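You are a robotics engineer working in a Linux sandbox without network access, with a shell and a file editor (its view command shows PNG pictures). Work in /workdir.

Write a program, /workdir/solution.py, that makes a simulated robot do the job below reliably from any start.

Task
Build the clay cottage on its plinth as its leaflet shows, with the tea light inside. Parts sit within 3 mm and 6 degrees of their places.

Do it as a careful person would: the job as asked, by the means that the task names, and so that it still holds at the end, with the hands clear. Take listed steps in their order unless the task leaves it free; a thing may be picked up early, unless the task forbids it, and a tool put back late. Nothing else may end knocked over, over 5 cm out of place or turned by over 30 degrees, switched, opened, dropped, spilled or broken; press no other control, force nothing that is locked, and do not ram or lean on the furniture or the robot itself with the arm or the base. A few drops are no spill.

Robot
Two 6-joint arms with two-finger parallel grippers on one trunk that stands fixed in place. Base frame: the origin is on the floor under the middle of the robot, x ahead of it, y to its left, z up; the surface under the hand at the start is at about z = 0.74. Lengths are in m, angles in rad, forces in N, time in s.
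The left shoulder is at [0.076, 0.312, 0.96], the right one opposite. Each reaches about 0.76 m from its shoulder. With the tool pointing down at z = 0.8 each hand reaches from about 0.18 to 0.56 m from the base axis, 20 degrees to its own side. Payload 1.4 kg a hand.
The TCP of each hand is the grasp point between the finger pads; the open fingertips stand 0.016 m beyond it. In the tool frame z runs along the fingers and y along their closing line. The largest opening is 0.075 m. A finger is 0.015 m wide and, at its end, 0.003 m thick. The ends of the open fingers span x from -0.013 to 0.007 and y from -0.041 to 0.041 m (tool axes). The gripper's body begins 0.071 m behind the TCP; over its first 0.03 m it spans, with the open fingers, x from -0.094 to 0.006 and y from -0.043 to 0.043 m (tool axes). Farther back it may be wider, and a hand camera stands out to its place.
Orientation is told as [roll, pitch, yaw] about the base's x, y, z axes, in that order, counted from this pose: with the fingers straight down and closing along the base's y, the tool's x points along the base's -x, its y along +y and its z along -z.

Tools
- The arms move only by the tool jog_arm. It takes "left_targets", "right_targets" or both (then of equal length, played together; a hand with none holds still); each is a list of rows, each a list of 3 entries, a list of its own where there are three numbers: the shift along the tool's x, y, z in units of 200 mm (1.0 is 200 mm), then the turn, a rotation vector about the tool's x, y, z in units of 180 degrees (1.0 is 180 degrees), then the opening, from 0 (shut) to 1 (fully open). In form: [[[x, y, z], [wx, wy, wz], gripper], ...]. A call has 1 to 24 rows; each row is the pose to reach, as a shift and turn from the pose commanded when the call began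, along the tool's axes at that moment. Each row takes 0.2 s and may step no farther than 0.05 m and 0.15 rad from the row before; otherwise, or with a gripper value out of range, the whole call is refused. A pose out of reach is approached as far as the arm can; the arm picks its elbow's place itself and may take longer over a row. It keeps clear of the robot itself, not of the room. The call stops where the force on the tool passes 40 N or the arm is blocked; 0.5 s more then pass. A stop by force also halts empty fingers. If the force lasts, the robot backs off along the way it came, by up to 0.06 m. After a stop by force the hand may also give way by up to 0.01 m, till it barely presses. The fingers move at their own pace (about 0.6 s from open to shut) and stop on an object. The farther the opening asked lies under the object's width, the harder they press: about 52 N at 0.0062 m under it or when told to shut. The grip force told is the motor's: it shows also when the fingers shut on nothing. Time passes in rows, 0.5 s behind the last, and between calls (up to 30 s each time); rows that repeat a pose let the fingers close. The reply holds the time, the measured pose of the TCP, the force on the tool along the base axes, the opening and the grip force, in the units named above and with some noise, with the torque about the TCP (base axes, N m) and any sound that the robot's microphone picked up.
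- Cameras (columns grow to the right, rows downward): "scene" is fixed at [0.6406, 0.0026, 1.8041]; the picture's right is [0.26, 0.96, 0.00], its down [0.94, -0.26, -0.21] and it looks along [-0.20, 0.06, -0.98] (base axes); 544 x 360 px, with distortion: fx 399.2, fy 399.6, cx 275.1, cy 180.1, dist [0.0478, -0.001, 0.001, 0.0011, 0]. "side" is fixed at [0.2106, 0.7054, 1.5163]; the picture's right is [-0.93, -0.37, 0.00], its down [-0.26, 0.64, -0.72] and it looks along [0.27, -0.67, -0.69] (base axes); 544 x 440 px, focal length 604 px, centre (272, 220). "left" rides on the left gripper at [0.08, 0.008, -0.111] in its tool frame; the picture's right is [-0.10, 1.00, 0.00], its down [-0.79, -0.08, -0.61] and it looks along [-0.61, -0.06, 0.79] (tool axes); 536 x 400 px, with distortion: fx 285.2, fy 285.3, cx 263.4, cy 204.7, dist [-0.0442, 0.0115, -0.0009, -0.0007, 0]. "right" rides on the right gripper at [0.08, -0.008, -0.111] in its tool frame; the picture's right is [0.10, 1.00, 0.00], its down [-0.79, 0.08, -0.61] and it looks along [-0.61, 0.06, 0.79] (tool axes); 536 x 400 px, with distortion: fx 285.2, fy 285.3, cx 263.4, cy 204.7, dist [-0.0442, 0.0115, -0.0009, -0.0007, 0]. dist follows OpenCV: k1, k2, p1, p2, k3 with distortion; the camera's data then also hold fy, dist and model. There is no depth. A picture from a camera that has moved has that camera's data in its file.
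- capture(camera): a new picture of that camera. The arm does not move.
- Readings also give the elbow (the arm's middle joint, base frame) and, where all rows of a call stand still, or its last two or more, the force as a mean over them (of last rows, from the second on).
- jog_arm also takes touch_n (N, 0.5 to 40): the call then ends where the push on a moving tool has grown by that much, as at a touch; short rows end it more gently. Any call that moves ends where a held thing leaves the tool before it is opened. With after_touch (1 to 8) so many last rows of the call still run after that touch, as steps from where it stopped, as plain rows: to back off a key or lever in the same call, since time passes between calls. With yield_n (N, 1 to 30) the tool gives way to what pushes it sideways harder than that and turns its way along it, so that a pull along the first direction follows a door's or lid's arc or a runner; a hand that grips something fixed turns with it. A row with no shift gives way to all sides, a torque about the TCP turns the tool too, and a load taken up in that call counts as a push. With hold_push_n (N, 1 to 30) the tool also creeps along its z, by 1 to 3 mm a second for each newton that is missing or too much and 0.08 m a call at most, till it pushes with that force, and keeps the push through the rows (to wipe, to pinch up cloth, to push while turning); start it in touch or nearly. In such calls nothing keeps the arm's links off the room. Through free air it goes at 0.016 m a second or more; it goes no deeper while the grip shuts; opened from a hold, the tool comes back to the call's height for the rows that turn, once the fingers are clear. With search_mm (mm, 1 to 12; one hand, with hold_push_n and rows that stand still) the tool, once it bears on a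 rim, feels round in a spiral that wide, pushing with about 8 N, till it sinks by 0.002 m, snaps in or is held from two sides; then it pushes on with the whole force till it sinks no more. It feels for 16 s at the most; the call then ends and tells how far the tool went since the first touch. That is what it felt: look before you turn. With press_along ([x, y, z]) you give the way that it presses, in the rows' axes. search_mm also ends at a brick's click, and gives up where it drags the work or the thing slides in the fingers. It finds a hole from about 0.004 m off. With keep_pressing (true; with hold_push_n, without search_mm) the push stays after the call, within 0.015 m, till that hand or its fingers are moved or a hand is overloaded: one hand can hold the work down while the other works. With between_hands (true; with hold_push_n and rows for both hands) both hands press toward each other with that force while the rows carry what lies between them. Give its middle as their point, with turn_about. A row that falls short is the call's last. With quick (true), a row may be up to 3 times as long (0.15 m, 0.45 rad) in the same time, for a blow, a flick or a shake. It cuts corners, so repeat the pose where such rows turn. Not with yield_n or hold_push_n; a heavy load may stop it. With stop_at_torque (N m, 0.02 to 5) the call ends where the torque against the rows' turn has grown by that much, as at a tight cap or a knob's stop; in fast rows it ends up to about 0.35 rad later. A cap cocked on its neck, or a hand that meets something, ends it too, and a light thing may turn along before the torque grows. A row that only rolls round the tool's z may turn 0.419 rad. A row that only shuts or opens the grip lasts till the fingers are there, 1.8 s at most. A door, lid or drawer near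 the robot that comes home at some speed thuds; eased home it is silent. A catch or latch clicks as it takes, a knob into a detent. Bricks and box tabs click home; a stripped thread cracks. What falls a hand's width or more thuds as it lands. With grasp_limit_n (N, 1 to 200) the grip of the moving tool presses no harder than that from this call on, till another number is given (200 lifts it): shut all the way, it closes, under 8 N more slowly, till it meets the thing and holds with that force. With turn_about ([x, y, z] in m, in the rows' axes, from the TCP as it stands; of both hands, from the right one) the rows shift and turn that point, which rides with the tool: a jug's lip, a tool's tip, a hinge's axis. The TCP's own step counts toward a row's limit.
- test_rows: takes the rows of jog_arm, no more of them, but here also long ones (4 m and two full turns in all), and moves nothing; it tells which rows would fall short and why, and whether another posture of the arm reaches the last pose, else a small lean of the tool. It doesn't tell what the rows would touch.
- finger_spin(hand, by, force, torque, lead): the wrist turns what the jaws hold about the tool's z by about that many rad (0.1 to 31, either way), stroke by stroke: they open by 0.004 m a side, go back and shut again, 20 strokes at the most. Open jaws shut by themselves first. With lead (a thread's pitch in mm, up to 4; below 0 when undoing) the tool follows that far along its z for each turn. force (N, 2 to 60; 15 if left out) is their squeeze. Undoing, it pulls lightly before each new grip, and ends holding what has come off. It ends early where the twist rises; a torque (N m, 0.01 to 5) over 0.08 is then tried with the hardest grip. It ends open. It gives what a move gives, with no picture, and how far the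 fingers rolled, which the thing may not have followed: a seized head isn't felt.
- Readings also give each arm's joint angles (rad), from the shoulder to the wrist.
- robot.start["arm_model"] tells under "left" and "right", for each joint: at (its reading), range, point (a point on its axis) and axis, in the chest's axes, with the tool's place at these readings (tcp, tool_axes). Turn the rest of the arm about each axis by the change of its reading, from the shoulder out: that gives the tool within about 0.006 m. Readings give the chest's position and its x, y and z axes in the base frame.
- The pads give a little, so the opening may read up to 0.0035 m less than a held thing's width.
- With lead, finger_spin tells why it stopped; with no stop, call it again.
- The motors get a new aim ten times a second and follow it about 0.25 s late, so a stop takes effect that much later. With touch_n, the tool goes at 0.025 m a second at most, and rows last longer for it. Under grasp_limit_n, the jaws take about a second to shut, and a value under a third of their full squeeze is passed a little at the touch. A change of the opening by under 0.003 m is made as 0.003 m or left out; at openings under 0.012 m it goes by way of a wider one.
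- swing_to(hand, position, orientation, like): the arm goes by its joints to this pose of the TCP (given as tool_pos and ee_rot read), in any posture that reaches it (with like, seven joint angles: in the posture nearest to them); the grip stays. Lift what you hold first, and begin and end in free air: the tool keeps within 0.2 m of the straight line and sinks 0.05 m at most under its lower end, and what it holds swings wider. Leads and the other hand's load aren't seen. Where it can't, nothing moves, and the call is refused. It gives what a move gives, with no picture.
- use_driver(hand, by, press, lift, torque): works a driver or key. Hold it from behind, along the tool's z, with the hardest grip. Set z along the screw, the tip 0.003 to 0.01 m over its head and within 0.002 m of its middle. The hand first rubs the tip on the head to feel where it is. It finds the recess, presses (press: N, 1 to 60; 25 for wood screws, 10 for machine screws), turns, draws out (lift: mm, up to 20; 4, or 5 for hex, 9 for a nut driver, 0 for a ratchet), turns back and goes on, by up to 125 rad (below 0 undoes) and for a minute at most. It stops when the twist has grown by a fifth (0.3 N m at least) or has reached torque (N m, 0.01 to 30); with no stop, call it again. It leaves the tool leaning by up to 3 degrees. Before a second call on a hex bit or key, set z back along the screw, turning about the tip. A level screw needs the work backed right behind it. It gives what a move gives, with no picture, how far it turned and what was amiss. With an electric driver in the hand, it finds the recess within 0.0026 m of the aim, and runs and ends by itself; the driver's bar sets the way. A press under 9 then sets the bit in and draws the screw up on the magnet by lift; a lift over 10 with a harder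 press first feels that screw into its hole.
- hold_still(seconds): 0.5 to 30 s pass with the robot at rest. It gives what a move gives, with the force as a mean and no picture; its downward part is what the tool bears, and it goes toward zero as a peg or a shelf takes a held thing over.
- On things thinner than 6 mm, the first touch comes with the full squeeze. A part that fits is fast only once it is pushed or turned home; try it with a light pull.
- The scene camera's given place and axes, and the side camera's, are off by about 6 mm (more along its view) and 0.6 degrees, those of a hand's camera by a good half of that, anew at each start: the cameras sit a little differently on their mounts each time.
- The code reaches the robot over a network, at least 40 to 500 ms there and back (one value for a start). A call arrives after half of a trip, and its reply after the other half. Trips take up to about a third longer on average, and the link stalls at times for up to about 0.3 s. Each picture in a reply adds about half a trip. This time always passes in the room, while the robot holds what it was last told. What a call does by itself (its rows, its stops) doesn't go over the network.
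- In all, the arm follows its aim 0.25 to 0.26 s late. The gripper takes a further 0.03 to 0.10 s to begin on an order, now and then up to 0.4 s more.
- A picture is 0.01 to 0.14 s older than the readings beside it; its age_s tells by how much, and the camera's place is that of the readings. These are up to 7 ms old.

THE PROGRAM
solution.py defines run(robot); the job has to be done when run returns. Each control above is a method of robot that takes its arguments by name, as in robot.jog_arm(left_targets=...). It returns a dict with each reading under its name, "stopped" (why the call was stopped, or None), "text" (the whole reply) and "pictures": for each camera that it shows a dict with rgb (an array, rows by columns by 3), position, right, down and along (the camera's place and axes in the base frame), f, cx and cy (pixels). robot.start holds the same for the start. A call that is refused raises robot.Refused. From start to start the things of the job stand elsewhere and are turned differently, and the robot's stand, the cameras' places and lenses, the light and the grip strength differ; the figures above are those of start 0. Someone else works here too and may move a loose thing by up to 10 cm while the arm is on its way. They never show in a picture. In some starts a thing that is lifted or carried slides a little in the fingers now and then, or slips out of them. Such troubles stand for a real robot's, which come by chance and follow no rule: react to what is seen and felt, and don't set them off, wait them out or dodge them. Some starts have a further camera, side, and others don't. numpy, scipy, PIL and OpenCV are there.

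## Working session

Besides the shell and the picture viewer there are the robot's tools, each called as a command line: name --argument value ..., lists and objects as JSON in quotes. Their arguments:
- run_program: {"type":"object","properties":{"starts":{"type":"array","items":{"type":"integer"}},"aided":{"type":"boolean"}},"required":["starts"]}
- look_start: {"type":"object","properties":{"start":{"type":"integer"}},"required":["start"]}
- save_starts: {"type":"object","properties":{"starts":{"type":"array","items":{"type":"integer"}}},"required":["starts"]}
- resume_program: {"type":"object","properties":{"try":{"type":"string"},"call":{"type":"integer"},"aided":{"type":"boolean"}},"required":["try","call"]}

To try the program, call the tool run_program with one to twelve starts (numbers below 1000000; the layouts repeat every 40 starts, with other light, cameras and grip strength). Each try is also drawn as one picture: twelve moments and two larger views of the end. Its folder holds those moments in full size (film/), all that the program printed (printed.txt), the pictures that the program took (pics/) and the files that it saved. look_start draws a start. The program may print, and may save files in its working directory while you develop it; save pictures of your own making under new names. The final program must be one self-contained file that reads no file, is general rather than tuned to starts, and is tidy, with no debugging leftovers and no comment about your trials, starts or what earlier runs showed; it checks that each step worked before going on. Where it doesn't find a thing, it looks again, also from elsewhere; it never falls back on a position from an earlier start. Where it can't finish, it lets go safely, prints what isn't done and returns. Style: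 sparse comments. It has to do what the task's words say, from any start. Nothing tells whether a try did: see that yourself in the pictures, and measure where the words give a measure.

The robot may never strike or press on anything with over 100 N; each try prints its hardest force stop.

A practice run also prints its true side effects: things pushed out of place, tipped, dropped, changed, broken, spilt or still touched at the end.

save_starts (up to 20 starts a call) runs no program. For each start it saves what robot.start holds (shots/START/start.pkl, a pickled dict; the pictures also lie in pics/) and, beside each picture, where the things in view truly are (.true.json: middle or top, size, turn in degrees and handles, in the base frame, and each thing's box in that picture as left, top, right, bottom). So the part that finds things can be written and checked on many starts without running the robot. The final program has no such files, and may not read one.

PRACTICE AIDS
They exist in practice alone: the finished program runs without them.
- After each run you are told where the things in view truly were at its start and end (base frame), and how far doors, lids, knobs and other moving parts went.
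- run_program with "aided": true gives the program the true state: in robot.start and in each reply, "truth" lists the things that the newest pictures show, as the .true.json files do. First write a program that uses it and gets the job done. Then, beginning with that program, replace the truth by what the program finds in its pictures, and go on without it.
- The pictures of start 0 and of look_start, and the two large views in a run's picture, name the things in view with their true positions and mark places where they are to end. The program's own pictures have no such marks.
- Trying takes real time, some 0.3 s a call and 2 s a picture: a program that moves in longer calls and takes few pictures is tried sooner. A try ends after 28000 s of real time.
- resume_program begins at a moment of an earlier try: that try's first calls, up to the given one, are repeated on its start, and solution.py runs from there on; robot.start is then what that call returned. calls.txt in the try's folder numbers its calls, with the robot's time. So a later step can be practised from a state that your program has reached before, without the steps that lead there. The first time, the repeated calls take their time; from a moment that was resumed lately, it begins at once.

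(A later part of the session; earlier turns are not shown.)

```bash
cd /workdir && cat src/h_plan.py && sed -n 270,335p src/i_job.py
```

```text
# ---------------------------------------------------------------- choosing grasps and viewpoints

# Per kind, in millimetres and degrees: the point between the pads, the closing line's heading,
# the width there, how far the TCP stays behind that point, and a cost for the less sure holds.
GABLE_PINCHES = [(0, 0, 68, 0, 8, 0, 0), (16, 0, 57, 0, 8, 0, 0.3), (-16, 0, 57, 0, 8, 0, 0.3)]
PINCHES = {
    'plinth': [(x, y, -3.5, yaw + flip, width, 11.5, cost) for flip in (0, 180)
               for x, y, yaw, width, cost in [(0, 12, 0, 56.4, 0), (0, 12, 90, 59.2, 0), (0, 58.5, 0, 19, 0.5), (54, -55, 0, 26.1, 0.7)]],
    'tea light': [(0, 0, 13, 0, 38, 10, 0), (0, 0, 14, 0, 38, 11, 0.2)],
    'doorway gable': GABLE_PINCHES,
    'window gable': GABLE_PINCHES,
    'wall': [(x, 0, z, 0, 8, 0, abs(x) / 60 + (z - 45) / 40) for x in (0, -12, 12) for z in (45, 52)],
    'fence': [(x, 0, 30, 0, 7, 1, abs(x) / 50) for x in (0, -11, 11)],
    'door': [(0, 0, 38, 0, 7, 0, 0), (5, 0, 37, 0, 7, 3, 0.4), (-5, 0, 37, 0, 7, 3, 0.4)],
    'roof': [(2, 0, z, yaw, 20, 10.5, cost) for yaw in (0, 180) for z, cost in [(15, 0), (17, 0.5)]] + [
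        (0, y, z, yaw, 48.4, 11.5, 0.5 + z / 8 + abs(y) / 60) for yaw in (90, 270) for y in (0, -34, 34) for z in (6, 7.5)],
    'ridge': [(0, y, 16.5, 90, 22, 9, abs(y) / 50) for y in (0, -20, 20)],
    'chimney': [(0, 0, 24, 0, 18.5, 8, 0)],
    'poplar': [(0, 0, 38, 0, 24.5, 6, 0)],
    'round tree': [(0, 0, 26, 0, 32, 7, 0)],
}
# A move sets a part's leading corner off its place by u, v and z, with the part tipped lengthwise and leaning
# crosswise, and pushes it along, across and down. Millimetres, degrees and newtons.
Move = collections.namedtuple('Move', 'u v z tip lean along across down', defaults=(0,) * 5)
# Where a part may catch: the move to wait in, the stages that lead on, the height and the play that show it is through,
# and a matrix that mirrors and turns the moves.
Gate = collections.namedtuple('Gate', 'hover stages through play side', defaults=(np.inf, np.eye(3)))
HOME = Move(0, 0, 0, down=3)


def across_groove(u, tip, rest):
    """A leaning plate is swept over a groove till its lower edge meets the far side, and is stood up in it."""
    return [[Move(u, -2.5, 7.3, tip, 8), Move(u, -2.5, 7.3, tip, 8, down=2.5), Move(u, 0.4, 6, tip, 8, across=3.5, down=2.5)],
            [Move(u, 0.4, max(rest, 4), tip, 8, across=0.7, down=2.5), Move(u, 0, rest, tip, down=2.5)]]


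def along_groove(tip, rest):
    """A tipped part is pushed on till its lower end meets the end of its hollow, and is set level."""
    return [[Move(0.4, 0, rest - 0.5, tip, along=3, down=1.5)], [Move(0.4, 0, rest / 3, 0.6 * tip, along=2.5, down=2), HOME]]


def groove(u, tip, rest):
    return Gate(Move(u, -2.5, 12, tip, 8), across_groove(u, tip, rest) + along_groove(tip, rest), 4)


def hole(depth, play=np.inf):
    return Gate(Move(0, 0, depth + 3), [[Move(0, 0, depth - 5)], [HOME]], depth / 2, play)


# A leaning trunk dips into its hole, is drawn against the far side and stood up.
PLANTING = Gate(Move(0, -3, 12, 0, 14), [[Move(0, -3, 7, 0, 14), Move(0, -3, 7, 0, 14, down=2), Move(0, 0.8, 6, 0, 14, across=1.9, down=2)],
                                         [Move(0, 0.4, 5, 0, 7, across=1, down=2.5), Move(0, 0, 3, down=2)], [HOME]], 4)
GATES = {
    'tea light': [Gate(Move(-3, 0, 8, 8), [[Move(-3, 0, 2.5, 8), Move(-3, 0, 2.5, 8, down=2)]] + along_groove(8, 2), 2.8)],
    'doorway gable': [groove(-3, 5, 1.6)],
    'window gable': [groove(-3, 5, 1.6)],
    # A wall first passes between the gables; at the end it pushes each gable's foot, which sets them upright.
    'wall': [Gate(Move(-2.5, 0, 68, 8), [[Move(-2.5, 0, 60, 8), Move(1.2, 0, 57, 8)], [Move(0.6, 0, 51, 5.6), Move(0, 0, 45)]], 56),
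             Gate(Move(0, -2.5, 12, 0, 8), across_groove(0, 0, 2.5) + [[Move(0.6, 0, 2.5, along=2.2)], [Move(-0.6, 0, 2.5, along=-2.2)], [HOME]], 4)],
    'fence': [groove(-3, 6, 2.9)],
    'door': [groove(-2.5, 8.5, 5)],
    'roof': [Gate(Move(-5, 0, 5), [[Move(-5, 0, 0), Move(-5, 0, 0, down=1.5), Move(0, 0, 0, down=1.5)]], 2.8, 1.5)],
    'ridge': [hole(9, 1.5)],
    'chimney': [hole(8)],
    'poplar': [PLANTING],
    'round tree': [PLANTING],
}
ONTO_TABLE = Gate(Move(0, 0, 8), [[Move(0, 0, -5)]], 7)
TAKE_GAP, LEAVE_GAP = 0.013, 0.008
AWKWARD, HOPELESS = 4.0, 6.5
Plan = collections.namedtuple('Plan', 'cost hand width take base leave')


def stroke_of(kind):
    return max(STROKE, (GATES[kind][0].hover.z + 11) * MM)


def sole(kind):
    return MODELS[kind].verts[MODELS[kind].verts[:, 2] < 1e-6]


def eased(gate, share):
    """The gate with only a share of its tilts and sweeps."""
    (hover,), *stages = [[Move(*np.multiply(move, share))._replace(z=move.z, down=move.down) for move in stage] for stage in [[gate.hover], *gate.stages]]
    return gate._replace(hover=hover, stages=stages)


def lead(kind, move, side):
    """What a move means: the part's pose from its place, the leading corner, and the force."""
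    corner = sole(kind).max(0) * (move.tip > 0, move.lean > 0, 0)
    offset = spot(move.u, move.v, move.z) @ pose(corner, turn(np.array([-move.lean, move.tip, 0]) * DEG)) @ pose(-corner)
    return pose(R=side) @ offset @ pose(R=side.T), side @ corner, side @ (move.along, move.across, -move.down)


def symmetry(kind):
    return np.array([spot(0, 0, 0, yaw) for yaw in range(0, 360, 20 if kind in ROUND else 360 if kind in ('roof', 'plinth') else 180)])


@functools.lru_cache(maxsize=None)
def grasps(kind):
    """Tool poses in the part's frame, with their widths and costs."""
    itself = Crowd([] if kind == 'plinth' else [Block(MODELS[kind], np.eye(4))], -1)
    found = [(spot(x, y, z, yaw) @ tool_pose((0, 0, 0), pitch=pitch * DEG) @ spot(0, 0, -depth), width * MM, cost)
             for x, y, z, yaw, width, depth, cost in PINCHES[kind] for pitch in np.linspace(-60, 60, 17)]
    return tuple(map(np.array, zip(*[(G, width, cost) for G, width, cost in found if itself.room(hand_shape(G, width + 0.004)) > 0])))


def strain(hand, tools, stroke):
    """What it costs an arm to hold tool poses and to rise from them."""
    room = np.minimum(hand.tool.solve(tools)[1], hand.tool.solve(raised(tools, stroke))[1] + 0.04)
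    lean = ((np.arcsin(-tools[..., 2, 0].clip(-1, 1)) - 10 * DEG) / (50 * DEG)) ** 2 + tools[..., 2, 1] ** 2
    rear = (tools[..., 0, :3] @ WRIST.verts.T).min(-1) + tools[..., 0, 3]
    return np.where((room > 0.07) & (rear > TRUNK.verts[:, 0].max() + 0.01), lean + 1.5 * (1 - room / 0.3).clip(0) ** 2, np.inf)


class Stand:
    """A part at one pose, with each grasp in each of the part's symmetric turns."""

    def __init__(self, hands, kind, T, bodies, gap, stroke=STROKE, holds=None):
        self.G, self.widths, self.base_costs = holds or grasps(kind)
        self.hands, self.turns, self.T, self.gap, self.stroke = hands, symmetry(kind), T, gap, stroke
        self.tools = T @ self.turns @ self.G[:, None]
        flat = [body for body in bodies if body.model.mats[0] in (LAWN, WOOD)]
        self.flat, self.tall = Crowd(flat), Crowd([body for body in bodies if body not in flat], 0)
        self.closeness = np.full(self.tools.shape[:2], np.nan)

    def costs(self, move=np.eye(4)):
        """Per arm, grasp and turn, with the part and its surroundings moved as given."""
        strains = np.array([strain(hand, move @ self.tools, self.stroke) for hand in self.hands])
        for g, k in np.argwhere(np.isfinite(strains).any(0) & np.isnan(self.closeness)):
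            low, high, top = (hand_shape(raised(self.tools[g, k], h), self.widths[g] + self.gap) for h in (0, 0.02, 0.04))
            room = self.tall.room(low + high + top[:1]) if self.flat.room(low) > 0.0004 else 0
            self.closeness[g, k] = 2 * np.exp(-room / 0.003) + 0.4 * np.exp(-room / 0.015) if room > 0.0012 else np.inf
        return strains + np.nan_to_num(self.closeness, nan=np.inf, posinf=np.inf)


def best_plan(world, takes, target, base, noise=0.0):
    """The cheapest grasp, given what each costs where the part is, that also suits a target on a base."""
    leaves = target.costs()
    total = takes.min(2) + leaves.min(2) + target.base_costs + world.rng.uniform(0, noise, takes.shape[:2])
    h, g = np.unravel_index(total.argmin(), total.shape)
    here, there = target.turns[takes[h, g].argmin()], target.turns[leaves[h, g].argmin()]
    return Plan(total[h, g], world.hands[h], target.widths[g], here @ target.G[g], base, inv(base.T) @ target.T @ there @ inv(here))


def finished_before(kind):
    """The kinds and places of the parts that may be on the plinth when one of this kind comes."""
    kinds = [dict.fromkeys(name.rstrip(' 12') for name in step) for step in STEPS]
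    last = next(k for k, step in enumerate(kinds) if kind in step)
    return [(other, place) for step in kinds[:last + 1] for other in step for place in PLACES[other]]


def viewpoint(world, hands, points, distance, steepness, ignore=(), busy=(), across=np.zeros(3), towards=np.zeros(3)):
    """A hand, and a pose from which its camera sees the points from about that far and that steeply."""
    rng, n, target = world.rng, 4000, points.mean(0)
    busy = [*busy, *(block for hand in world.hands if hand.held for block in hand.shape())]
    options = []
    for hand in hands:
        T = np.tile(np.eye(4), (n, 1, 1))
        T[:, :3, :3] = Rotation.from_euler('xyz', rng.uniform((-25, -45, -180), (25, 20, 180), (n, 3)), degrees=True).as_matrix() @ DOWN
        seen = rng.uniform((-0.5, -0.55, 1), (0.5, -0.15, 1), (n, 3))
        seen *= (rng.uniform(0.85, 1.6, n) * distance / norm(seen))[:, None]
        T[:, :3, 3] = target - np.einsum('nij,nj->ni', T[:, :3, :3], app(hand.camera.local, seen))
        T[0], seen[0] = hand.T, app(inv(hand.camera.T), target)
        eyes = (T @ hand.camera.local)[:, :3, 3]
        rays = (target - eyes) / norm(seen)[:, None]
        q, room = hand.tool.solve(T)
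        cost = ((np.arcsin(-rays[:, 2]) - steepness) / (20 * DEG)) ** 2 + 2 * np.abs(np.log(norm(seen) / distance)) + 1.5 * np.abs(rays @ across)
        cost += 2 * (norm(towards) - rays @ towards) + 0.1 * norm(q - hand.tool.q) + 0.5 * np.abs(seen[:, 0] / seen[:, 2]) - 0.4 * (np.arange(n) == 0)
        usable = (room > 0.12) & (T[:, 2, 3] > CRUISE + 0.02) & (np.abs(seen[:, 0]) < 0.55 * seen[:, 2]) & (np.abs(seen[:, 1] / seen[:, 2] + 0.35) < 0.25)
        options += [(cost[k], hand, T[k], q[k], eyes[k]) for k in np.flatnonzero(usable)]
    crowd, screens = world.crowd(extra=keep_out(busy)), world.crowd(ignore, busy)
    best = np.inf, None, None
    for cost, hand, T, q, eye in sorted(options, key=cheapness):
        if cost > best[0]:
            break
        lines = points + np.linspace(0.04, 0.85, 45)[:, None, None] * (eye - points)
        cost += 4 * np.mean(screens.distances(lines.reshape(-1, 3)).reshape(45, -1).min(0) < 0)
        if cost < best[0]:
            gripper, wrist, _, *limbs = arm_shape(hand.s, q, FULL_OPENING)
            if crowd.room([gripper, wrist, *limbs]) > 0.028:
                best = cost, hand, T
    return best[1:]
    def release(self, hand, width, part):
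        """Takes the strain off, opens as wide as there is room for, and leaves upwards."""
        crowd = Crowd([body for body in self.world.bodies() if body is not part and body.model.mats[0] not in (LAWN, WOOD)], 0)
        gaps = [gap for gap in (0.012, 0.016, 0.022) if part is not self.plinth
                and crowd.room([block for h in (0, 0.02) for block in hand_shape(raised(hand.T, h), width + gap)]) > 0.003]
        hand.set_grip(width + max(gaps, default=LEAVE_GAP))
        hand.withdraw()

    def handle_for(self, thing, by):
        """How to hold a thing to slide it so: the plinth by its grooves while they are free, else by a part that stands in it."""
        move, options = moved(thing.T, by) @ inv(thing.T), []
        bare = thing is self.plinth and len(self.riders(thing)) < 2
        for handle in [thing] if bare else [part for part in self.riders(thing) if thing is not self.plinth or part.kind in PLATES]:
            stand = self.stand(handle, gap=0.006 if bare else TAKE_GAP)
            total = stand.costs() + stand.costs(move) + stand.base_costs[:, None] + (0 if bare else 15 * norm(handle.local[:2, 3]) + (handle.kind in ROUND))
            h, g, k = np.unravel_index(total.argmin(), total.shape)
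            options.append((Plan(total[h, g, k], self.hands[h], stand.widths[g], stand.turns[k] @ stand.G[g], None, None), handle, stand.gap))
        return min((option for option in options if np.isfinite(option[0].cost)), key=lambda option: option[0].cost, default=None)

    def drag(self, hand, thing, by):
        """Moves a held thing over the table in short steps, each with the force that it has shown to need."""
        start, in_hand, weights = thing.T, inv(hand.T) @ thing.T, np.array([1, 1, 0, 0, 0, 0.08])
        length, done, force = norm(by * weights), 0, 2.5
        for _ in range(12 + int(length / 0.01)):
            share = min(done + 0.012 / length, 1)
            aim = moved(start, by * share)
            hand.follow([hand.pressing(aim @ inv(in_hand), aim[:3, 3], force * by[:3] / length - (0, 0, 1.5))], 0.008)
            felt = difference(hand.T @ in_hand, start) * LEVEL
            thing.put(None, moved(start, felt), spread((3, 3, 0.5), (0.1, 0.1, 3)))
            done = (felt * weights) @ (by * weights) / length ** 2
            if (1 - done) * length < 0.005:
                return
            force = np.clip(force + 120 * (share - done) * length, 0, 10)

    def slide(self, thing, by):
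        """Drags the plinth or a board over the table. Returns whether a grasp allowed it."""
        if not (hold := self.handle_for(thing, by)):
            return False
        plan, handle, gap = hold
        self.world.other(plan.hand).park()
        self.grasp(handle, plan, gap)
        before = thing.T
        try:
            self.drag(plan.hand, thing, by)
        finally:
            self.dragged[thing] += difference(thing.T, before) * LEVEL
            self.release(plan.hand, plan.width, handle)
        felt = thing.T
        self.locate(thing)
        self.dragged[thing] += difference(thing.T, felt) * LEVEL
        return True

    def fetch(self, part):
        """Draws a part that lies too far out nearer, with the shut fingertips pressed on its top. Returns whether it could."""
        corners = app(part.T, part.model.verts[part.model.solids[0]])
        points = corners.mean(0) + 0.7 * (corners - corners.mean(0))
        points[:, 2] = corners[:, 2].max()
        others, itself, options = self.world.crowd([part]), Crowd([part]), []
        for hand, point, swerve, pitch, length in itertools.product(self.hands, points, (0, -0.5, 0.5), (52, 42), (0.09, 0.05)):
            azimuth = np.arctan2(*(point - shoulder(hand.s))[1::-1])
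            shift = rz(azimuth + swerve) @ (-length, 0, 0)
            way = [tool_pose(point + share * shift, azimuth, (pitch - 15 * share) * DEG) @ spot(-6, 0, -14.3) for share in (0, 0.5, 1)]
            cost = strain(hand, way[0], STROKE) + abs(swerve) - 20 * length + 20 * norm(np.cross(point - corners.mean(0), shift / length))
            if np.isfinite(cost) and itself.room(hand_shape(raised(way[0], 0.003), 0)) > 0.002 and self.clear_for(part, shifted(part.T, shift), 0.012):
                if others.room([block for T in way for block in hand_shape(T, 0)]) > 0.005:
                    options.append((cost, hand, [inv(part.T) @ T for T in way], shift))
```

View /workdir/runs/027_start36/film.png

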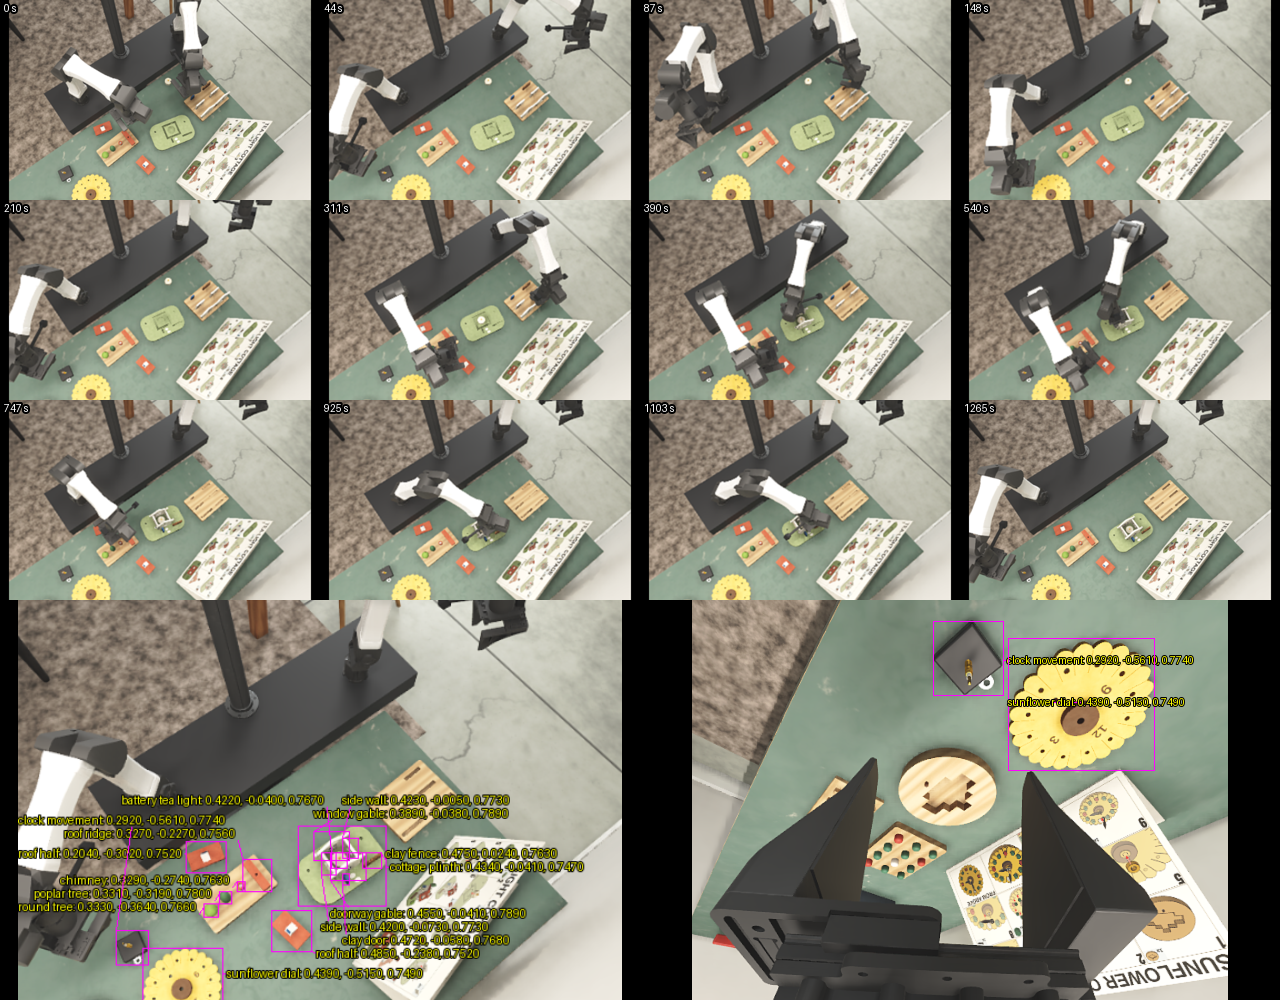

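```bash
cd /workdir && cat lg.py; grep -n "FETCH\|RELAY\|SLIDE\|found roof\|TROUBLE" runs/027_start36/log.txt | cut -c1-200 | head -60; cat oracle.py
```

```text
# lg.py RUN from to : log lines between picture numbers, shortened
import sys,re,glob
d=glob.glob('/workdir/runs/'+sys.argv[1])[0];a,b=int(sys.argv[2]),int(sys.argv[3]);n=0
for l in open(d+'/log.txt'):
    m=re.search(r'#(\d+)',l)
    if m: n=int(m.group(1))
    if a<=n<=b: print(re.sub(r' +',' ',l.rstrip())[:int(sys.argv[4]) if len(sys.argv)>4 else 190])
18: 104   found roof 1 [ 191. -301.  741.] 164
21: 111   found roof 2 [ 472. -244.  741.] -81
22: 111 SLIDE plinth [430. -40.] 74 by [-79.  26.] 1
26: 140 TROUBLE in grasp the plinth is not where it was
243: 709 FETCH roof 1 [ 189. -301.  742.]
244: 709 RELAY roof 1
245: 709 TROUBLE in relay_plan no grasp brings the roof to its place
257: 747   found roof 1 [ 188. -302.  742.] 164
258: 747 FETCH roof 1 [ 188. -302.  742.]
259: 747 RELAY roof 1
260: 747 TROUBLE in relay_plan no grasp brings the roof to its place
272: 774   found roof 1 [ 189. -302.  742.] 164
273: 774 FETCH roof 1 [ 189. -302.  742.]
274: 774 RELAY roof 1
275: 774 TROUBLE in relay_plan no grasp brings the roof to its place
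287: 807   found roof 1 [ 189. -301.  742.] 164
288: 807 FETCH roof 1 [ 189. -301.  742.]
289: 807 SLIDE plinth [359. -47.] 77 by [  7. -31.] 5
302: 858 FETCH roof 1 [ 188. -302.  742.]
303: 858 SLIDE plinth [365. -75.] 80 by [30.  5.] 0
317: 898 FETCH roof 1 [ 188. -302.  742.]
318: 898 SLIDE plinth [401. -69.] 81 by [-22.  22.] 2
333: 937 FETCH roof 1 [ 188. -302.  742.]
334: 937 SLIDE plinth [385. -53.] 82 by [-30. -18.] 1
347: 976 FETCH roof 1 [ 188. -302.  742.]
348: 976 SLIDE plinth [357. -70.] 83 by [ 31. -11.] 0
361:1027 FETCH roof 1 [ 188. -302.  742.]
362:1027 SLIDE plinth [382. -78.] 83 by [-3. 31.] 1
375:1077 FETCH roof 1 [ 188. -302.  742.]
376:1077 SLIDE plinth [380. -54.] 84 by [30. -4.] 1
389:1115 FETCH roof 1 [ 188. -302.  742.]
390:1115 SLIDE plinth [405. -56.] 85 by [-26. -18.] 1
403:1152 FETCH roof 1 [ 188. -302.  742.]
404:1152 SLIDE plinth [386. -69.] 84 by [-19.  24.] 0
417:1187 FETCH roof 1 [ 188. -302.  742.]
418:1187 SLIDE plinth [367. -46.] 85 by [ 23. -21.] 1
431:1221 FETCH roof 1 [ 188. -302.  742.]
432:1221 SLIDE plinth [391. -66.] 85 by [25. 18.] 0
# planning-only dry run: perfect arms, no pictures after the survey
import os;os.environ['OMP_NUM_THREADS']=os.environ['OPENBLAS_NUM_THREADS']='1'
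exec(open('dev2.py').read())
for f in ['src/h_plan.py','src/i_job.py']: exec(compile(open('/workdir/'+f).read(),f,'exec'))
cv2.setNumThreads(1);STICKING=STICKING*1e-3
import traceback
class Dry(Still):
    def __init__(s,n): super().__init__(n);s.t=0;s.looks=0;s.calls=0
def send(h,orders,grips=None,**o):
    r=h.robot;r.calls+=1;r.t+=0.2*len(orders)+0.9
    q,room=h.tool.solve(np.array(orders))
    if room.min()<-0.15: LOG.append('!unreach %.2f'%room.min())
    h.order=orders[-1];h.tool.read(q[-1]);h.grip=(grips or [h.grip])[-1];h.opening=h.grip if h.grip>0 else getattr(h,'expect',0);h.body.model=gripper_at(round(h.opening*1e4));return True
Hand.send=send
class FV:
    def __init__(s,c): s.camera=c;s.found=collections.defaultdict(lambda:Match(100,50,1,500,1))
    def match(s,*a): pass
    def explain(s,*a): pass
World.face=lambda *a:True
Hand.pressing=lambda h,T,p,f:h.joints_for(T)
def look(w,hand=None,focus=()): w.robot.looks+=1;return FV(hand.camera if hand else w.overhead)
World.look=look
_survey=World.survey
def survey(w):
    q=[h.tool.reading for h in w.hands]
    for h in w.hands: h.tool.read(np.delete(w.robot.start[h.side+'_joint angles'],2))
    _survey(w)
    for h,a in zip(w.hands,q): h.tool.read(a)
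    seen=set();it=titems(w.robot.n)
    for k,T in it:
        if k in('plinth','slotted board','peg board','tea light','roof'):
            n=k if k!='roof' else 'roof 2' if 'roof 1' in seen else 'roof 1';seen.add(n);w[n].put(None,T,STILL)
    for b,sl in STORE.items():
        if b not in seen:
            for k,T in it:
                if k in sl: w[b].put(None,T@inv(sl[k]),STILL)
    w.clutter=[c for c in w.clutter if all(norm((app(c.T,c.model.middle)-w[n].T[:3,3])[:2])>0.13 for n in w.things if w[n].known)]
World.survey=survey
def wrap(name,f):
    g=getattr(Job,name)
    def h(j,*a,**k):
        f(j,*a);return g(j,*a,**k)
    setattr(Job,name,h)
def pit(T): return round(np.arcsin(-T[2,0])*57.3)
def lg(j,part,plan,*a):
    plan.hand.expect=plan.width-0.001
    LOG.append('%s:%s%.1f/%d%s'%(part.name[:3]+part.name[-1],plan.hand.side[0].upper(),plan.cost,pit(part.T@plan.take),'' if plan.leave is None or pit(plan.base.T@plan.leave@plan.take)==pit(part.T@plan.take) else '>%d'%pit(plan.base.T@plan.leave@plan.take)))
wrap('grasp',lg)
wrap('slide',lambda j,t,by:LOG.append('SLIDE %s %s %d'%(t.name[:4],(by[:2]*1e3).round().astype(int).tolist(),by[5]*57.3)))
wrap('fetch',lambda j,p:LOG.append('FETCH'))
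wrap('relay_plan',lambda j,p,*a:LOG.append('RELAY'))
_vp=viewpoint
def viewpoint(w,hands,points,*a,**k):
    h,T=_vp(w,hands,points,*a,**k)
    if 'busy' in k:
        d=(T@h.camera.local)[:3,3]-points.mean(0) if h else None
        if not h or norm(d)>0.42: LOG.append('(w%d,%d)'%(norm(d)*100,np.arcsin(d[2]/norm(d))*57.3) if h else '(NOWATCH)')
    return h,T
_print=print
def print(*a,**k):
    if str(a[0]).startswith('Trying'): LOG.append('!!'+a[0][14:])
    else: _print(*a,**k)
def release(j,hand,*a,_r=Job.release):
    for p in j.parts:
        if p.parent is j.plinth: p.local=min((pl@S for pl in PLACES[p.kind] for S in symmetry(p.kind)),key=lambda T:norm(log(inv(T)@p.local)*[30,30,30,1,1,1]))
        elif p.parent is None and p.known: p.local[2,3]=TABLE
    _r(j,hand,*a)
Job.release=release
if __name__=='__main__':
  for n in eval(sys.argv[1]):
    LOG=[];t0=time.time();r=Dry(n);r.n=n;j=Job(r)
    try: j.get_bearings();j.build();res='OK' if all(map(j.seated,j.parts)) else 'UNSEATED'
    except Trouble as e: res='FAIL '+str(e)
    except Exception: res=traceback.format_exc()
    print(n,res,'cpu %.0f sim %.0f looks %d calls %d'%(time.time()-t0,r.t,r.looks,r.calls),' '.join(LOG),flush=True)
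```

```bash
cd /workdir && cat replay.py | head -70; cat src/a_base.py
```

```text
exec(open('/workdir/dev2.py').read())
for f in ['src/h_plan.py','src/i_job.py']: exec(compile(open('/workdir/'+f).read(),f,'exec'))
class Rep(Still):
    def capture(s,camera): return {'pictures':{camera:s.pic}}
_logs={}
def picfile(run,n):
    fs=sorted(glob.glob(f'/workdir/runs/{run}/pics/*.png'),key=lambda f:(int(f.split('/')[-1].split('_')[0]),f))
    return fs[n-4+len([f for f in fs if '/000_' in f])]
def load(run,n,when='before'):
    """world as it was at picture n of a run; returns job, hand"""
    if run not in _logs: _logs[run]=pickle.load(open(f'/workdir/runs/{run}/log.pkl','rb'))
    e=[x for x in _logs[run] if x['n']==n][0];r=Rep(0);r.pic=loadpic(picfile(run,n))
    r.start['pictures']['scene']=loadpic(f'/workdir/runs/{run}/pics/000_scene.png')
    j=Job(r);w=j.world;st=e[when];w.filter.P=np.float64(e['before']['P']);w.top=st['top']
    tools={'tool%d'%h.s:h.tool for h in w.hands}
    for k,o in enumerate(w.filter.owners):
        if isinstance(o,Frame):
            p,l=st['frames'][o.name+str(k)];o.local=l;o.parent=None if p is None else tools.get(p) or w[p]
    for h,t,(op,held,cl) in zip(w.hands,st['tools'],st['hands']):
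        vars(h.tool).update(t);h.opening=op;h.body.model=gripper_at(round(op*1e4));h.held=w[held] if held else None
        if cl is not None: h.camera.cloth=cl
    return j,{h.side:h for h in w.hands}.get(e['side']),e
def wire(v,blocks,im,scale=2,col=(0,255,255),flip=True):
    if flip: im=im[::-1,::-1].copy()
    for b in blocks:
        V=app(inv(v.camera.T)@b.T,b.model.verts);uv=v.lens.bend(v.lens.pixel(V))
        for a,c in {tuple(x) for x in b.model.ends}:
            if min(V[a,2],V[c,2])>0.03: cv2.line(im,tuple(np.int32((uv[a]+.5)*scale)),tuple(np.int32((uv[c]+.5)*scale)),col,1,cv2.LINE_AA)
    return im[::-1,::-1].copy() if flip else im
"""Builds the tea-light cottage on its plinth, in the order of the leaflet.

Solid models of the kit are matched to the edges in each picture. One Kalman filter holds the
places of all things together with the errors of the arms and cameras. Grasps and paths are
planned on those models, and every part is checked by eye once it has been let go.
"""
import collections
import contextlib
import copy
import functools
import itertools
import operator

import cv2
import numpy as np
from scipy.linalg import block_diag
from scipy.ndimage import gaussian_filter1d
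from scipy.spatial import ConvexHull
from scipy.spatial.transform import Rotation

MM = 1e-3
DEG = np.pi / 180
TABLE = 0.74
FULL_OPENING = 0.075
FAR = 0.04
cheapness = operator.itemgetter(0)


# ---------------------------------------------------------------- poses

def turn(vector):
    return cv2.Rodrigues(np.array(vector, float))[0]


def rx(angle):
    return turn((angle, 0, 0))


def ry(angle):
    return turn((0, angle, 0))


def rz(angle):
    return turn((0, 0, angle))


def pose(p=(0, 0, 0), R=None):
    T = np.eye(4)
    T[:3, 3] = p
    if R is not None:
        T[:3, :3] = R
    return T


def spot(x, y, z, yaw=0):
    """A pose from millimetres and degrees."""
    return pose(np.array([x, y, z]) * MM, rz(yaw * DEG))


def inv(T):
    return pose(-T[:3, :3].T @ T[:3, 3], T[:3, :3].T)


def app(T, points):
    return np.asarray(points, float) @ T[:3, :3].T + T[:3, 3]


def exp(twist):
    return pose(twist[:3], turn(twist[3:]))


def log(T):
    return np.r_[T[:3, 3], Rotation.from_matrix(T[:3, :3]).as_rotvec()]


def difference(A, B):
    """The shift and the turn that lead from B to A, along the outer axes."""
    return log(pose(A[:3, 3] - B[:3, 3], A[:3, :3] @ B[:3, :3].T))


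def moved(T, by):
    return pose(T[:3, 3] + by[:3], turn(by[3:]) @ T[:3, :3])


def adjoint(T):
    R = T[:3, :3]
    return np.block([[R, np.cross(T[:3, 3], R.T).T], [np.zeros((3, 3)), R]])


def shifted(T, by):
    T = T.copy()
    T[..., :3, 3] += by
    return T


def raised(T, height):
    return shifted(T, (0, 0, height))


def between(A, B, share):
    return A @ exp(log(inv(A) @ B) * share)


def norm(v):
    return np.linalg.norm(v, axis=-1)


def heading(T):
    return np.arctan2(T[1, 0], T[0, 0])


# ---------------------------------------------------------------- kinematics

SIGN = {'left': 1, 'right': -1}
DOWN = np.diag([-1.0, 1.0, -1.0])
LOWER = np.array([-1.9, -1.536, 0.035, -1.536, 0.035, -2.059])
UPPER = np.array([1.5, 2.059, 3.054, 1.536, 3.107, 2.059])
UPPER_ARM, FOREARM, CRANK = 0.264, np.hypot(0.06, 0.245), np.arctan2(0.06, 0.245)


def shoulder(s):
    return np.array([0.06, 0.3 * s, 0.96])


def joint_axes(s):
    return np.array([[0, 0, -s], [0, 1, 0], [0, 1, 0], [0, 1, 0], [-s, 0, 0], [0, 1, 0]], float)


def links(s, q):
    """The frames of the six joints and, last, of the tool."""
    offsets = [shoulder(s), (0.02, 0, 0), (0, 0, UPPER_ARM), (-0.06, 0, 0.245), (0, 0, 0.074), (0, 0, 0)]
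    frames, T = [], np.eye(4)
    for offset, axis, angle in zip(offsets, joint_axes(s), q):
        T = T @ pose(offset, turn(axis * angle))
        frames.append(T)
    return frames + [T @ pose((0.044, -0.1663 * s, 0), rx(s * np.pi / 2))]


def solve_joints(s, T):
    """Joint angles for one tool pose or a stack of them; the elbow stays a little bent."""
    R = T[..., :3, :3]
    wrist = T[..., :3, 3] - R @ (0.044, 0, 0.1663) - shoulder(s)
    azimuth = np.arctan2(wrist[..., 1], wrist[..., 0])
    c, n = np.cos(azimuth)[..., None], np.sin(azimuth)[..., None]
    out, across, up = c * R[..., 0, :] + n * R[..., 1, :], c * R[..., 1, :] - n * R[..., 0, :], R[..., 2, :]
    q5 = np.arccos(np.clip(-s * across[..., 2], -1, 1))
    q6 = np.arctan2(-s * across[..., 0], across[..., 1])
    pitch = (np.arctan2(out[..., 2], up[..., 2]) + np.pi / 2) % (2 * np.pi) - np.pi / 2
    x = np.hypot(wrist[..., 0], wrist[..., 1]) - 0.02 - 0.074 * np.sin(pitch)
    z = wrist[..., 2] - 0.074 * np.cos(pitch)
    bend = np.arccos(np.clip((x * x + z * z - UPPER_ARM ** 2 - FOREARM ** 2) / (2 * UPPER_ARM * FOREARM), -1, 0.995))
    q2 = np.arctan2(x, z) - np.arctan2(FOREARM * np.sin(bend), UPPER_ARM + FOREARM * np.cos(bend))
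    return np.stack([-s * azimuth, q2, bend + CRANK, pitch - q2 - bend - CRANK, q5, q6], -1)


def gravity_torques(s, frames):
    masses = [(1, 1.3, (0, 0, 0.13)), (2, 1.0, (-0.05, 0, 0.12)), (3, 0.85, (0, 0, 0.06)), (6, 0.75, (-0.04, 0, -0.08))]
    torques = np.zeros(6)
    for j, axis in enumerate(joint_axes(s)):
        lever = sum(m * (app(frames[k], c) - frames[j][:3, 3]) for k, m, c in masses if k >= j)
        torques[j] = 9.81 * (frames[j][:3, :3] @ axis) @ (-lever[1], lever[0], 0)
    return torques


def camera_mount(s):
    return pose((0.0804, 0.008 * s, -0.1108), turn((-0.4965, -0.5474, 1.6018) if s > 0 else (-0.5335, -0.4837, 1.4156)))


def tool_pose(p, yaw=0, pitch=0, roll=0):
    """Fingers down, then leaning forward by pitch and sideways by roll."""
    return pose(p, rz(yaw) @ ry(-pitch) @ rx(roll) @ DOWN)
```

```bash
cd /workdir && cat src/g_hand.py; sed -n 1,164p src/d_world.py
```

```text
# ---------------------------------------------------------------- moving

CRUISE, STROKE, ARM_PAD = TABLE + 0.1, 0.045, 0.045
LEVEL = np.array([1, 1, 0, 0, 0, 1])
# Per joint: the torque per radian that it lags behind its order, and how far friction lets it lag.
STIFFNESS = np.array([80, 80, 80, 10, 10, 10])
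STICKING = np.array([1.8, 6.5, 4, 3, 3, 2.8]) * 1e-3


class Trouble(Exception):
    """A step did not go as planned."""


def lifted(q, by):
    """The arm drawn up at the shoulder, with the hand keeping its lean as far as it can."""
    q = q.copy()
    q[1] -= by
    q[3] = min(q[3] + by, UPPER[3] - 0.1)
    return q


def hand_shape(T, opening):
    return [Block(gripper_at(round(opening * 1e4)), T), Block(WRIST, T)]


def arm_shape(s, q, opening):
    frames = links(s, q)
    return hand_shape(frames[-1], opening) + [Block(model, frames[j]) for j, model in LIMBS.items()]


@functools.lru_cache(maxsize=None)
def padded(model):
    model = copy.copy(model)
    model.hulls = [planes - (0, 0, 0, ARM_PAD) for planes in model.hulls]
    model.bounds = model.bounds[0] - ARM_PAD, model.bounds[1] + ARM_PAD
    return model


def keep_out(blocks):
    """The room that the robot keeps free round an arm."""
    return [Block(padded(block.model), block.T) for block in blocks]


class Hand:
    """One arm with its gripper and camera. Poses are true ones unless they are called orders."""

    def __init__(self, world, side):
        self.world, self.robot, self.side, self.s = world, world.robot, side, SIGN[side]
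        start = self.robot.start
        self.tool = Tool(world.filter, self.s, np.delete(start[side + '_joint angles'], 2))
        self.camera = Frame(world.filter, side)
        self.camera.put(self.tool, camera_mount(self.s), spread((2, 2, 4), 0.25))
        self.body = Frame(world.filter, 'gripper', GRIPPER)
        self.body.put(self.tool, np.eye(4), spread(0.03, 0.01))
        self.held, self.width = None, 0.0
        self.note(start)
        self.order = self.aim = self.read_pose()
        self.grip = self.opening
        self.home = tool_pose(shoulder(self.s) + rz(self.s * 55 * DEG) @ (0.3, 0, 0.03), self.s * 55 * DEG, 10 * DEG)

    def note(self, reply):
        self.tool.read(np.delete(reply[self.side + '_joint angles'], 2))
        self.opening = reply[self.side + '_grip_width']
        self.body.model = gripper_at(round(self.opening * 1e4))

    @property
    def T(self):
        return self.tool.T

    def shape(self):
        return arm_shape(self.s, self.tool.q, self.opening)

    def read_pose(self):
        return links(self.s, self.tool.reading)[-1]

    def orders_for(self, postures):
        """Orders that lead through true postures, each joint being told a little more for its friction."""
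        readings = self.tool.readings_for(postures).clip(LOWER + 0.012, UPPER - 0.012)
        steps = np.diff([self.tool.reading, *readings], axis=0)
        self.aim = links(self.s, readings[-1])[-1]
        return [links(self.s, q)[-1] for q in readings + STICKING * (steps / STICKING / 0.3).clip(-1, 1)]

    def joints_for(self, T):
        q = solve_joints(self.s, T)
        q = q.clip(LOWER + self.tool.errors[0], UPPER + self.tool.errors[0])
        if norm(difference(links(self.s, q)[-1], T) * (1, 1, 1, 0.1, 0.1, 0.1)) > 0.012:
            raise Trouble(f"a pose is out of the {self.side} arm's reach")
        return q

    def pressing(self, T, point, force):
        """The posture to aim at so that the soft arm, held up at a pose, pushes with a force at a point."""
        q = self.joints_for(T)
        torques = [F[:3, :3] @ axis @ np.cross(point - F[:3, 3], force) for F, axis in zip(links(self.s, q), joint_axes(self.s))]
        return q + torques / STIFFNESS

    def send(self, orders, grips=None):
        """Plays orders as rows. Returns whether all of them ran."""
        grips = grips or [self.grip] * len(orders)
        for first in range(0, len(orders), 24):
            batch = list(zip(orders, grips))[first:first + 24]
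            steps = [(log(inv(self.order) @ T), grip) for T, grip in batch]
            rows = [[(d[:3] / 0.2).tolist(), (d[3:] / np.pi).tolist(), float(np.clip(grip / FULL_OPENING, 0, 1))] for d, grip in steps]
            try:
                reply = self.robot.jog_arm(**{self.side + '_targets': rows})
            except self.robot.Refused as refusal:
                raise Trouble(f'the {self.side} arm refused a move: {refusal}') from None
            self.note(reply)
            whole = not reply['stopped'] and 'out of reach' not in reply['text']
            self.order, self.grip = batch[-1]
            if not whole:
                self.order = self.aim = self.read_pose()
            if self.held and self.opening < self.width - 0.005:
                part, self.held = self.held, None
                part.lose()
                raise Trouble(f'the {part.kind} slipped out of the fingers')
            if 'other arm' in reply['text'] or reply['stopped']:
                raise Trouble(f'the {self.side} arm was stopped')
            if not whole:
                return False
        return True

    def towards(self, goals, step):
        """Orders that lead through the goals in straight lines."""
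        orders = [self.order]
        for goal in goals:
            origin, gap = orders[-1], log(inv(orders[-1]) @ goal)
            n = int(max(norm(gap[:3]) / step, norm(gap[3:]) / min(0.13, 5 * step))) + 1
            orders += [between(origin, goal, (k + 1) / n) for k in range(n)]
        return orders[1:]

    def follow(self, postures, step):
        return self.send(self.towards(self.orders_for(postures), step))

    def go(self, *poses, step=0.02):
        return self.follow([self.joints_for(T) for T in poses], step)

    def settle(self, free=True):
        """Learns from where a move has ended what the robot takes its order to be. Large gaps count only in free air."""
        gap = difference(self.read_pose(), self.aim)
        usual = gap.clip(-spread(3, 1), spread(3, 1))
        self.order = moved(self.order, 0.3 * usual + (gap - usual) * free)

    def lower(self, T, step=0.02):
        """Goes down through what should be free air, a short way at a time."""
        start = self.T
        count = int((start[2, 3] - T[2, 3]) / 0.026) + 1 if start[2, 3] > T[2, 3] else 1
        for k in range(count):
            goal = between(start, T, (k + 1) / count)
            self.go(goal, step=step)
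            if self.T[2, 3] > goal[2, 3] + 0.008:
                self.send([self.order] * 3)
            if self.T[2, 3] > goal[2, 3] + 0.01:
                self.go(raised(self.T, 0.01))
                raise Trouble(f'the {self.side} hand came down on something')
            self.settle(False)

        """Moves the fingers, with the arm at ease where it is."""
        self.go(self.T)
        self.send([self.order], [opening])

    def route(self, goal, margin=0.02):
        """Joint waypoints to a posture, over everything that stands in the way."""
        start, rng = self.tool.q, self.world.rng
        crowd = self.world.crowd([self.held], keep_out(self.world.other(self).shape()))
        unknown = Crowd([], CRUISE - margin)

        def room(q):
            gripper, wrist, _, *limbs = arm_shape(self.s, q, self.opening)
            blocks = [gripper, wrist, *limbs] + ([Block(self.held.model, gripper.T @ self.held.local)] if self.held else [])
            ahead = app(inv(links(self.s, q)[0]) @ gripper.T, (-0.044, 0, -0.1663))[0]
            return gripper.T[:3, 3], np.r_[crowd.rooms(blocks), ahead - 0.04, unknown.room(blocks)]

        ends = [room(start), room(goal)]
        slopes = np.r_[np.full(len(crowd.solids) + 2, 0.15), 0.3]

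        @functools.lru_cache(maxsize=None)
        def free(a, b):
            way = np.linspace(a, b, int(np.abs(np.subtract(a, b)) @ (20, 20, 16, 10, 10, 5)) + 2)
            for at, left in map(room, rng.permutation(way)):
                needed = np.minimum(*[had - 0.003 + slopes * norm(at - end) for end, had in ends])
                if np.any(left < needed.clip(max=margin)):
                    return False
            return True

        lifts = sorted(itertools.product((0, 0.1, 0.2, 0.35, 0.5), repeat=2), key=lambda pair: sum(pair) + max(pair))
        ways = [(start, lifted(start, up), lifted(goal, down), goal) for up, down in lifts]
        for _ in range(60):
            via = lifted(start + rng.uniform(0, 1, 6) * (goal - start) + rng.normal(0, 0.25, 6), rng.uniform(0.1, 0.7))
            up, down = rng.choice((0, 0.1, 0.2, 0.35), 2)
            ways.append((start, lifted(start, up), via.clip(LOWER + 0.3, UPPER - 0.3), lifted(goal, down), goal))
        for way in ways:
            if all(free(tuple(a), tuple(b)) for a, b in zip(way, way[1:]) if norm(b - a) > 0):
                return way

    def travel(self, T, grip=None):
        """Goes to a pose in free air, if there is a way; the other arm makes room if it has to."""
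        goal, other = self.joints_for(T), self.world.other(self)
        if T is not self.home and not other.held and Crowd(keep_out(other.shape()), 0).room(arm_shape(self.s, goal, self.opening)) < 0.015:
            other.park()
        way = self.route(goal)
        if way is None and T is not self.home and not other.held:
            other.park()
            way = self.route(goal)
        way = way or self.route(goal, 0.01)
        if way is None:
            return False
        postures = [q for a, b in zip(way, way[1:]) if norm(b - a) > 0
                    for q in np.linspace(a, b, int(np.abs(b - a) @ (14, 14, 12, 8, 8, 7) / 1.5) + 2)[1:]]
        orders = self.towards(self.orders_for(postures or [goal]), 0.04)
        grips = [self.grip if grip is None or k < len(orders) - 3 else grip for k in range(len(orders))]
        if not self.send(orders, grips) and norm(self.T[:3, 3] - T[:3, 3]) > 0.02:
            raise Trouble(f'the {self.side} arm was stopped on its way')
        self.settle()
        return True

    def reach(self, T, grip=None):
        if not self.travel(T, grip):
            raise Trouble(f'there is no free way for the {self.side} arm')

    def over(self, T, least):
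        """A pose with a clear way down to that height over another; at cruising height where the arm reaches so far."""
        crowd, low = self.world.crowd([self.held]), raised(T, least)
        inward = np.r_[(shoulder(self.s) - T[:3, 3])[:2], 0]
        inward /= norm(inward)

        def rooms(at):
            return crowd.rooms(hand_shape(at, self.opening) + ([Block(self.held.model, at @ self.held.local)] if self.held else []))

        rise, had = max(least, CRUISE + 0.02 - T[2, 3] + (0.05 if self.held else 0)), rooms(low) - 0.001
        needed, least_spare = had.clip(max=np.clip(had.min(), 0.003, 0.01)), min(self.tool.solve(low)[1] - 0.01, 0)
        changes = (0, 0), (0, 8), (15, 0), (0, 16), (30, 0), (0, -10), (-20, 0)
        for height, (pull, lean) in itertools.product(np.linspace(rise, least, 4), changes):
            above = moved(raised(T, height), np.r_[inward * pull * MM, np.cross((0, 0, lean * DEG), inward)])
            way = np.array([between(above, low, share) for share in np.linspace(0, 1, 7)[:-1]])
            spare = self.tool.solve(way)[1]
            if spare[0] > 0.06 and spare.min() > least_spare and rooms(above).min() > 0.015 and all(np.all(rooms(at) > needed) for at in way[1:]):
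                return above
        return low

    def withdraw(self):
        """Rises straight out from between things, then on to cruising height."""
        ups = [raised(self.T, height) for height in (0, 0.015, 0.03, STROKE)]
        ups = [T for T in ups if self.tool.solve(T)[1] > -0.05] or ups[:1]
        self.go(ups[-1], step=0.012)
        self.go(self.over(self.T, 0))
        self.settle()

    def park(self):
        if norm(log(inv(self.T) @ self.home) * (1, 1, 1, 0.1, 0.1, 0.1)) > 0.06:
            self.travel(self.home)


# ---------------------------------------------------------------- what is known, and how well

def spread(shift, angle):
    """Six standard deviations from millimetres and degrees, each one number or three."""
    return np.r_[np.ones(3) * shift * MM, np.ones(3) * angle * DEG]


class Filter:
    """The joint covariance of all errors. Each owner folds corrections into its own values."""

    def __init__(self):
        self.P = np.zeros((0, 0))
        self.owners = []

    def allot(self, owner, sd):
        first = len(self.P)
        self.P = np.pad(self.P, (0, len(sd)))
        self.P[first:, first:] = np.diag(np.square(sd))
        self.owners.append(owner)
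        return slice(first, len(self.P))

    def fade(self, at, keep, sd):
        self.P[at] *= np.reshape(keep, (-1, 1))
        self.P[:, at] *= keep
        self.P[at, at] += np.diag(np.square(sd))

    def update(self, D, information, pull):
        PD = self.P @ D.T
        gain = PD @ np.linalg.inv(np.eye(len(D)) + information @ D @ PD)
        self.P -= gain @ information @ PD.T
        self.P = (self.P + self.P.T) / 2
        step = gain @ pull
        for owner in self.owners:
            owner.correct(step[owner.at])

    def state(self):
        return self.P.copy(), [dict(vars(owner)) for owner in self.owners]

    def restore(self, state):
        self.P = state[0].copy()
        for owner, values in zip(self.owners, state[1]):
            vars(owner).update(values)


class Frame:
    """A camera or a body, placed relative to what carries it."""

    def __init__(self, filter, name, model=None):
        self.filter, self.name, self.model = filter, name, model
        self.kind = name.rstrip(' 12')
        self.parent = self.local = self.last_seen = None
        self.at = filter.allot(self, np.zeros(6))

    @property
    def known(self):
        return self.local is not None and (self.parent is None or self.parent.known)

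    @property
    def T(self):
        return self.local if self.parent is None else self.parent.T @ self.local

    @property
    def root(self):
        return self.parent.root if isinstance(self.parent, Frame) else self

    def jacobian(self):
        J = np.zeros((6, len(self.filter.P))) if self.parent is None else self.parent.jacobian()
        J[:, self.at] += adjoint(self.T)
        return J

    def correct(self, step):
        if self.local is not None:
            self.local = self.local @ exp(step)

    def put(self, parent, local, sd):
        self.parent, self.local = parent, local
        self.filter.fade(self.at, 0, np.zeros(6))
        self.loosen(sd)

    def lose(self):
        self.last_seen = self.T[:3, 3] if self.known else self.last_seen
        self.parent = self.local = None

    def hand_to(self, parent, sd):
        self.put(parent, self.T if parent is None else inv(parent.T) @ self.T, sd)

    def loosen(self, sd):
        """Adds doubt along the frame's own axes, or along those of the tool that holds it. A held crown can roll any way."""
        A = np.diag(sd)
        if self.model and isinstance(self.parent, Tool):
            A = adjoint(inv(self.local)) * (np.r_[sd[:3], [sd[3:].max()] * 3] if self.kind in TREES else sd)
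        if self.kind in ROUND:
            A[5] = 0
        self.filter.P[self.at, self.at] += A @ A.T

    def seen_at(self, T, camera, sd):
        D = adjoint(inv(self.T)) @ (self.jacobian() - camera.jacobian())
        self.filter.update(D, np.diag(sd ** -2), log(inv(self.T) @ T) / sd ** 2)


class Tool:
    """Where a hand truly is: each joint's reading plus a learnt error and a wandering slack."""

    # Per joint: offset, two terms of the angle, sag under load, play under load, play by direction, slack.
    PRIOR = np.array([[30] * 6, [20, 25, 20, 20, 15, 10], [15, 15, 15, 10, 10, 5], [0, 2, 3, 10, 10, 5],
                      [0, 0, 0, 5, 4, 5], [3, 1, 1, 2, 2, 2], [2, 2, 2.5, 3, 3, 3]]) * 1e-3
    USUAL = np.array([0.2, 0.6, 1.4, 1.1, 1.57, 0])
    USUAL_LOAD = np.array([0, 9.0, 6.0, 0, 0, 0])
    known = True

    def __init__(self, filter, s, reading):
        self.filter, self.s = filter, s
        self.errors = np.zeros_like(self.PRIOR)
        self.at = filter.allot(self, self.PRIOR.ravel())
        self.reading, self.direction = reading, np.zeros(6)
        self.read(reading)

    def terms(self, q, direction):
        load = gravity_torques(self.s, links(self.s, q))
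        return np.array([np.ones(6), np.sin(q - self.USUAL), 1 - np.cos(q - self.USUAL), load - self.USUAL_LOAD,
                         np.tanh(load / 0.05), direction, np.ones(6)])

    def read(self, reading):
        travel = reading - self.reading
        keep = np.exp(-np.abs(travel) / 0.15 - norm(travel) / 0.6 - 0.02)
        self.errors = np.r_[self.errors[:-1], self.errors[-1:] * keep]
        self.filter.fade(slice(self.at.stop - 6, self.at.stop), keep, self.PRIOR[-1] * np.sqrt(1 - keep ** 2))
        self.direction = np.clip(self.direction + travel / 0.005, -1, 1)
        self.reading, self.basis = reading, self.terms(reading, self.direction)
        self.correct(0 * self.PRIOR.ravel())

    def correct(self, step):
        self.errors = self.errors + step.reshape(-1, 6)
        self.q = self.reading + (self.errors * self.basis).sum(0)
        *self.joints, self.T = links(self.s, self.q)

    def jacobian(self):
        axes = np.array([F[:3, :3] @ axis for F, axis in zip(self.joints, joint_axes(self.s))])
        screws = np.c_[np.cross([F[:3, 3] for F in self.joints], axes), axes].T
        J = np.zeros((6, len(self.filter.P)))
        J[:, self.at] = (screws[:, None] * self.basis).reshape(6, -1)
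        return J

    def loosen(self, times=3):
        self.filter.fade(slice(self.at.stop - 6, self.at.stop), 1, times * self.PRIOR[-1])

    def solve(self, T):
        """True joint angles for poses, and how far their readings would stay from any limit and from full stretch."""
        q = solve_joints(self.s, T)
        read = q - self.errors[0] - self.errors[1] * np.sin(q - self.USUAL) - self.errors[2] * (1 - np.cos(q - self.USUAL))
        bend = np.minimum(q, read)[..., 2] - CRANK
        stretch = np.minimum(bend - 0.24, UPPER[3] - read[..., 3] + 0.5 * (bend - 0.6))
        return q, np.min([np.minimum(read - LOWER, UPPER - read).min(-1), stretch, np.sin(read[..., 4]) - 0.3], 0)

    def readings_for(self, postures):
        """What the joints will read as they truly pass through these postures."""
        errors, last, direction, readings = self.errors.copy(), self.q, self.direction, []
        for q in postures:
            errors[-1] *= np.exp(-np.abs(q - last) / 0.15 - norm(q - last) / 0.6)
            direction, last = np.clip(direction + (q - last) / 0.005, -1, 1), q
            readings.append(q - (errors * self.terms(q - self.q + self.reading, direction)).sum(0))
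        return np.array(readings)
```

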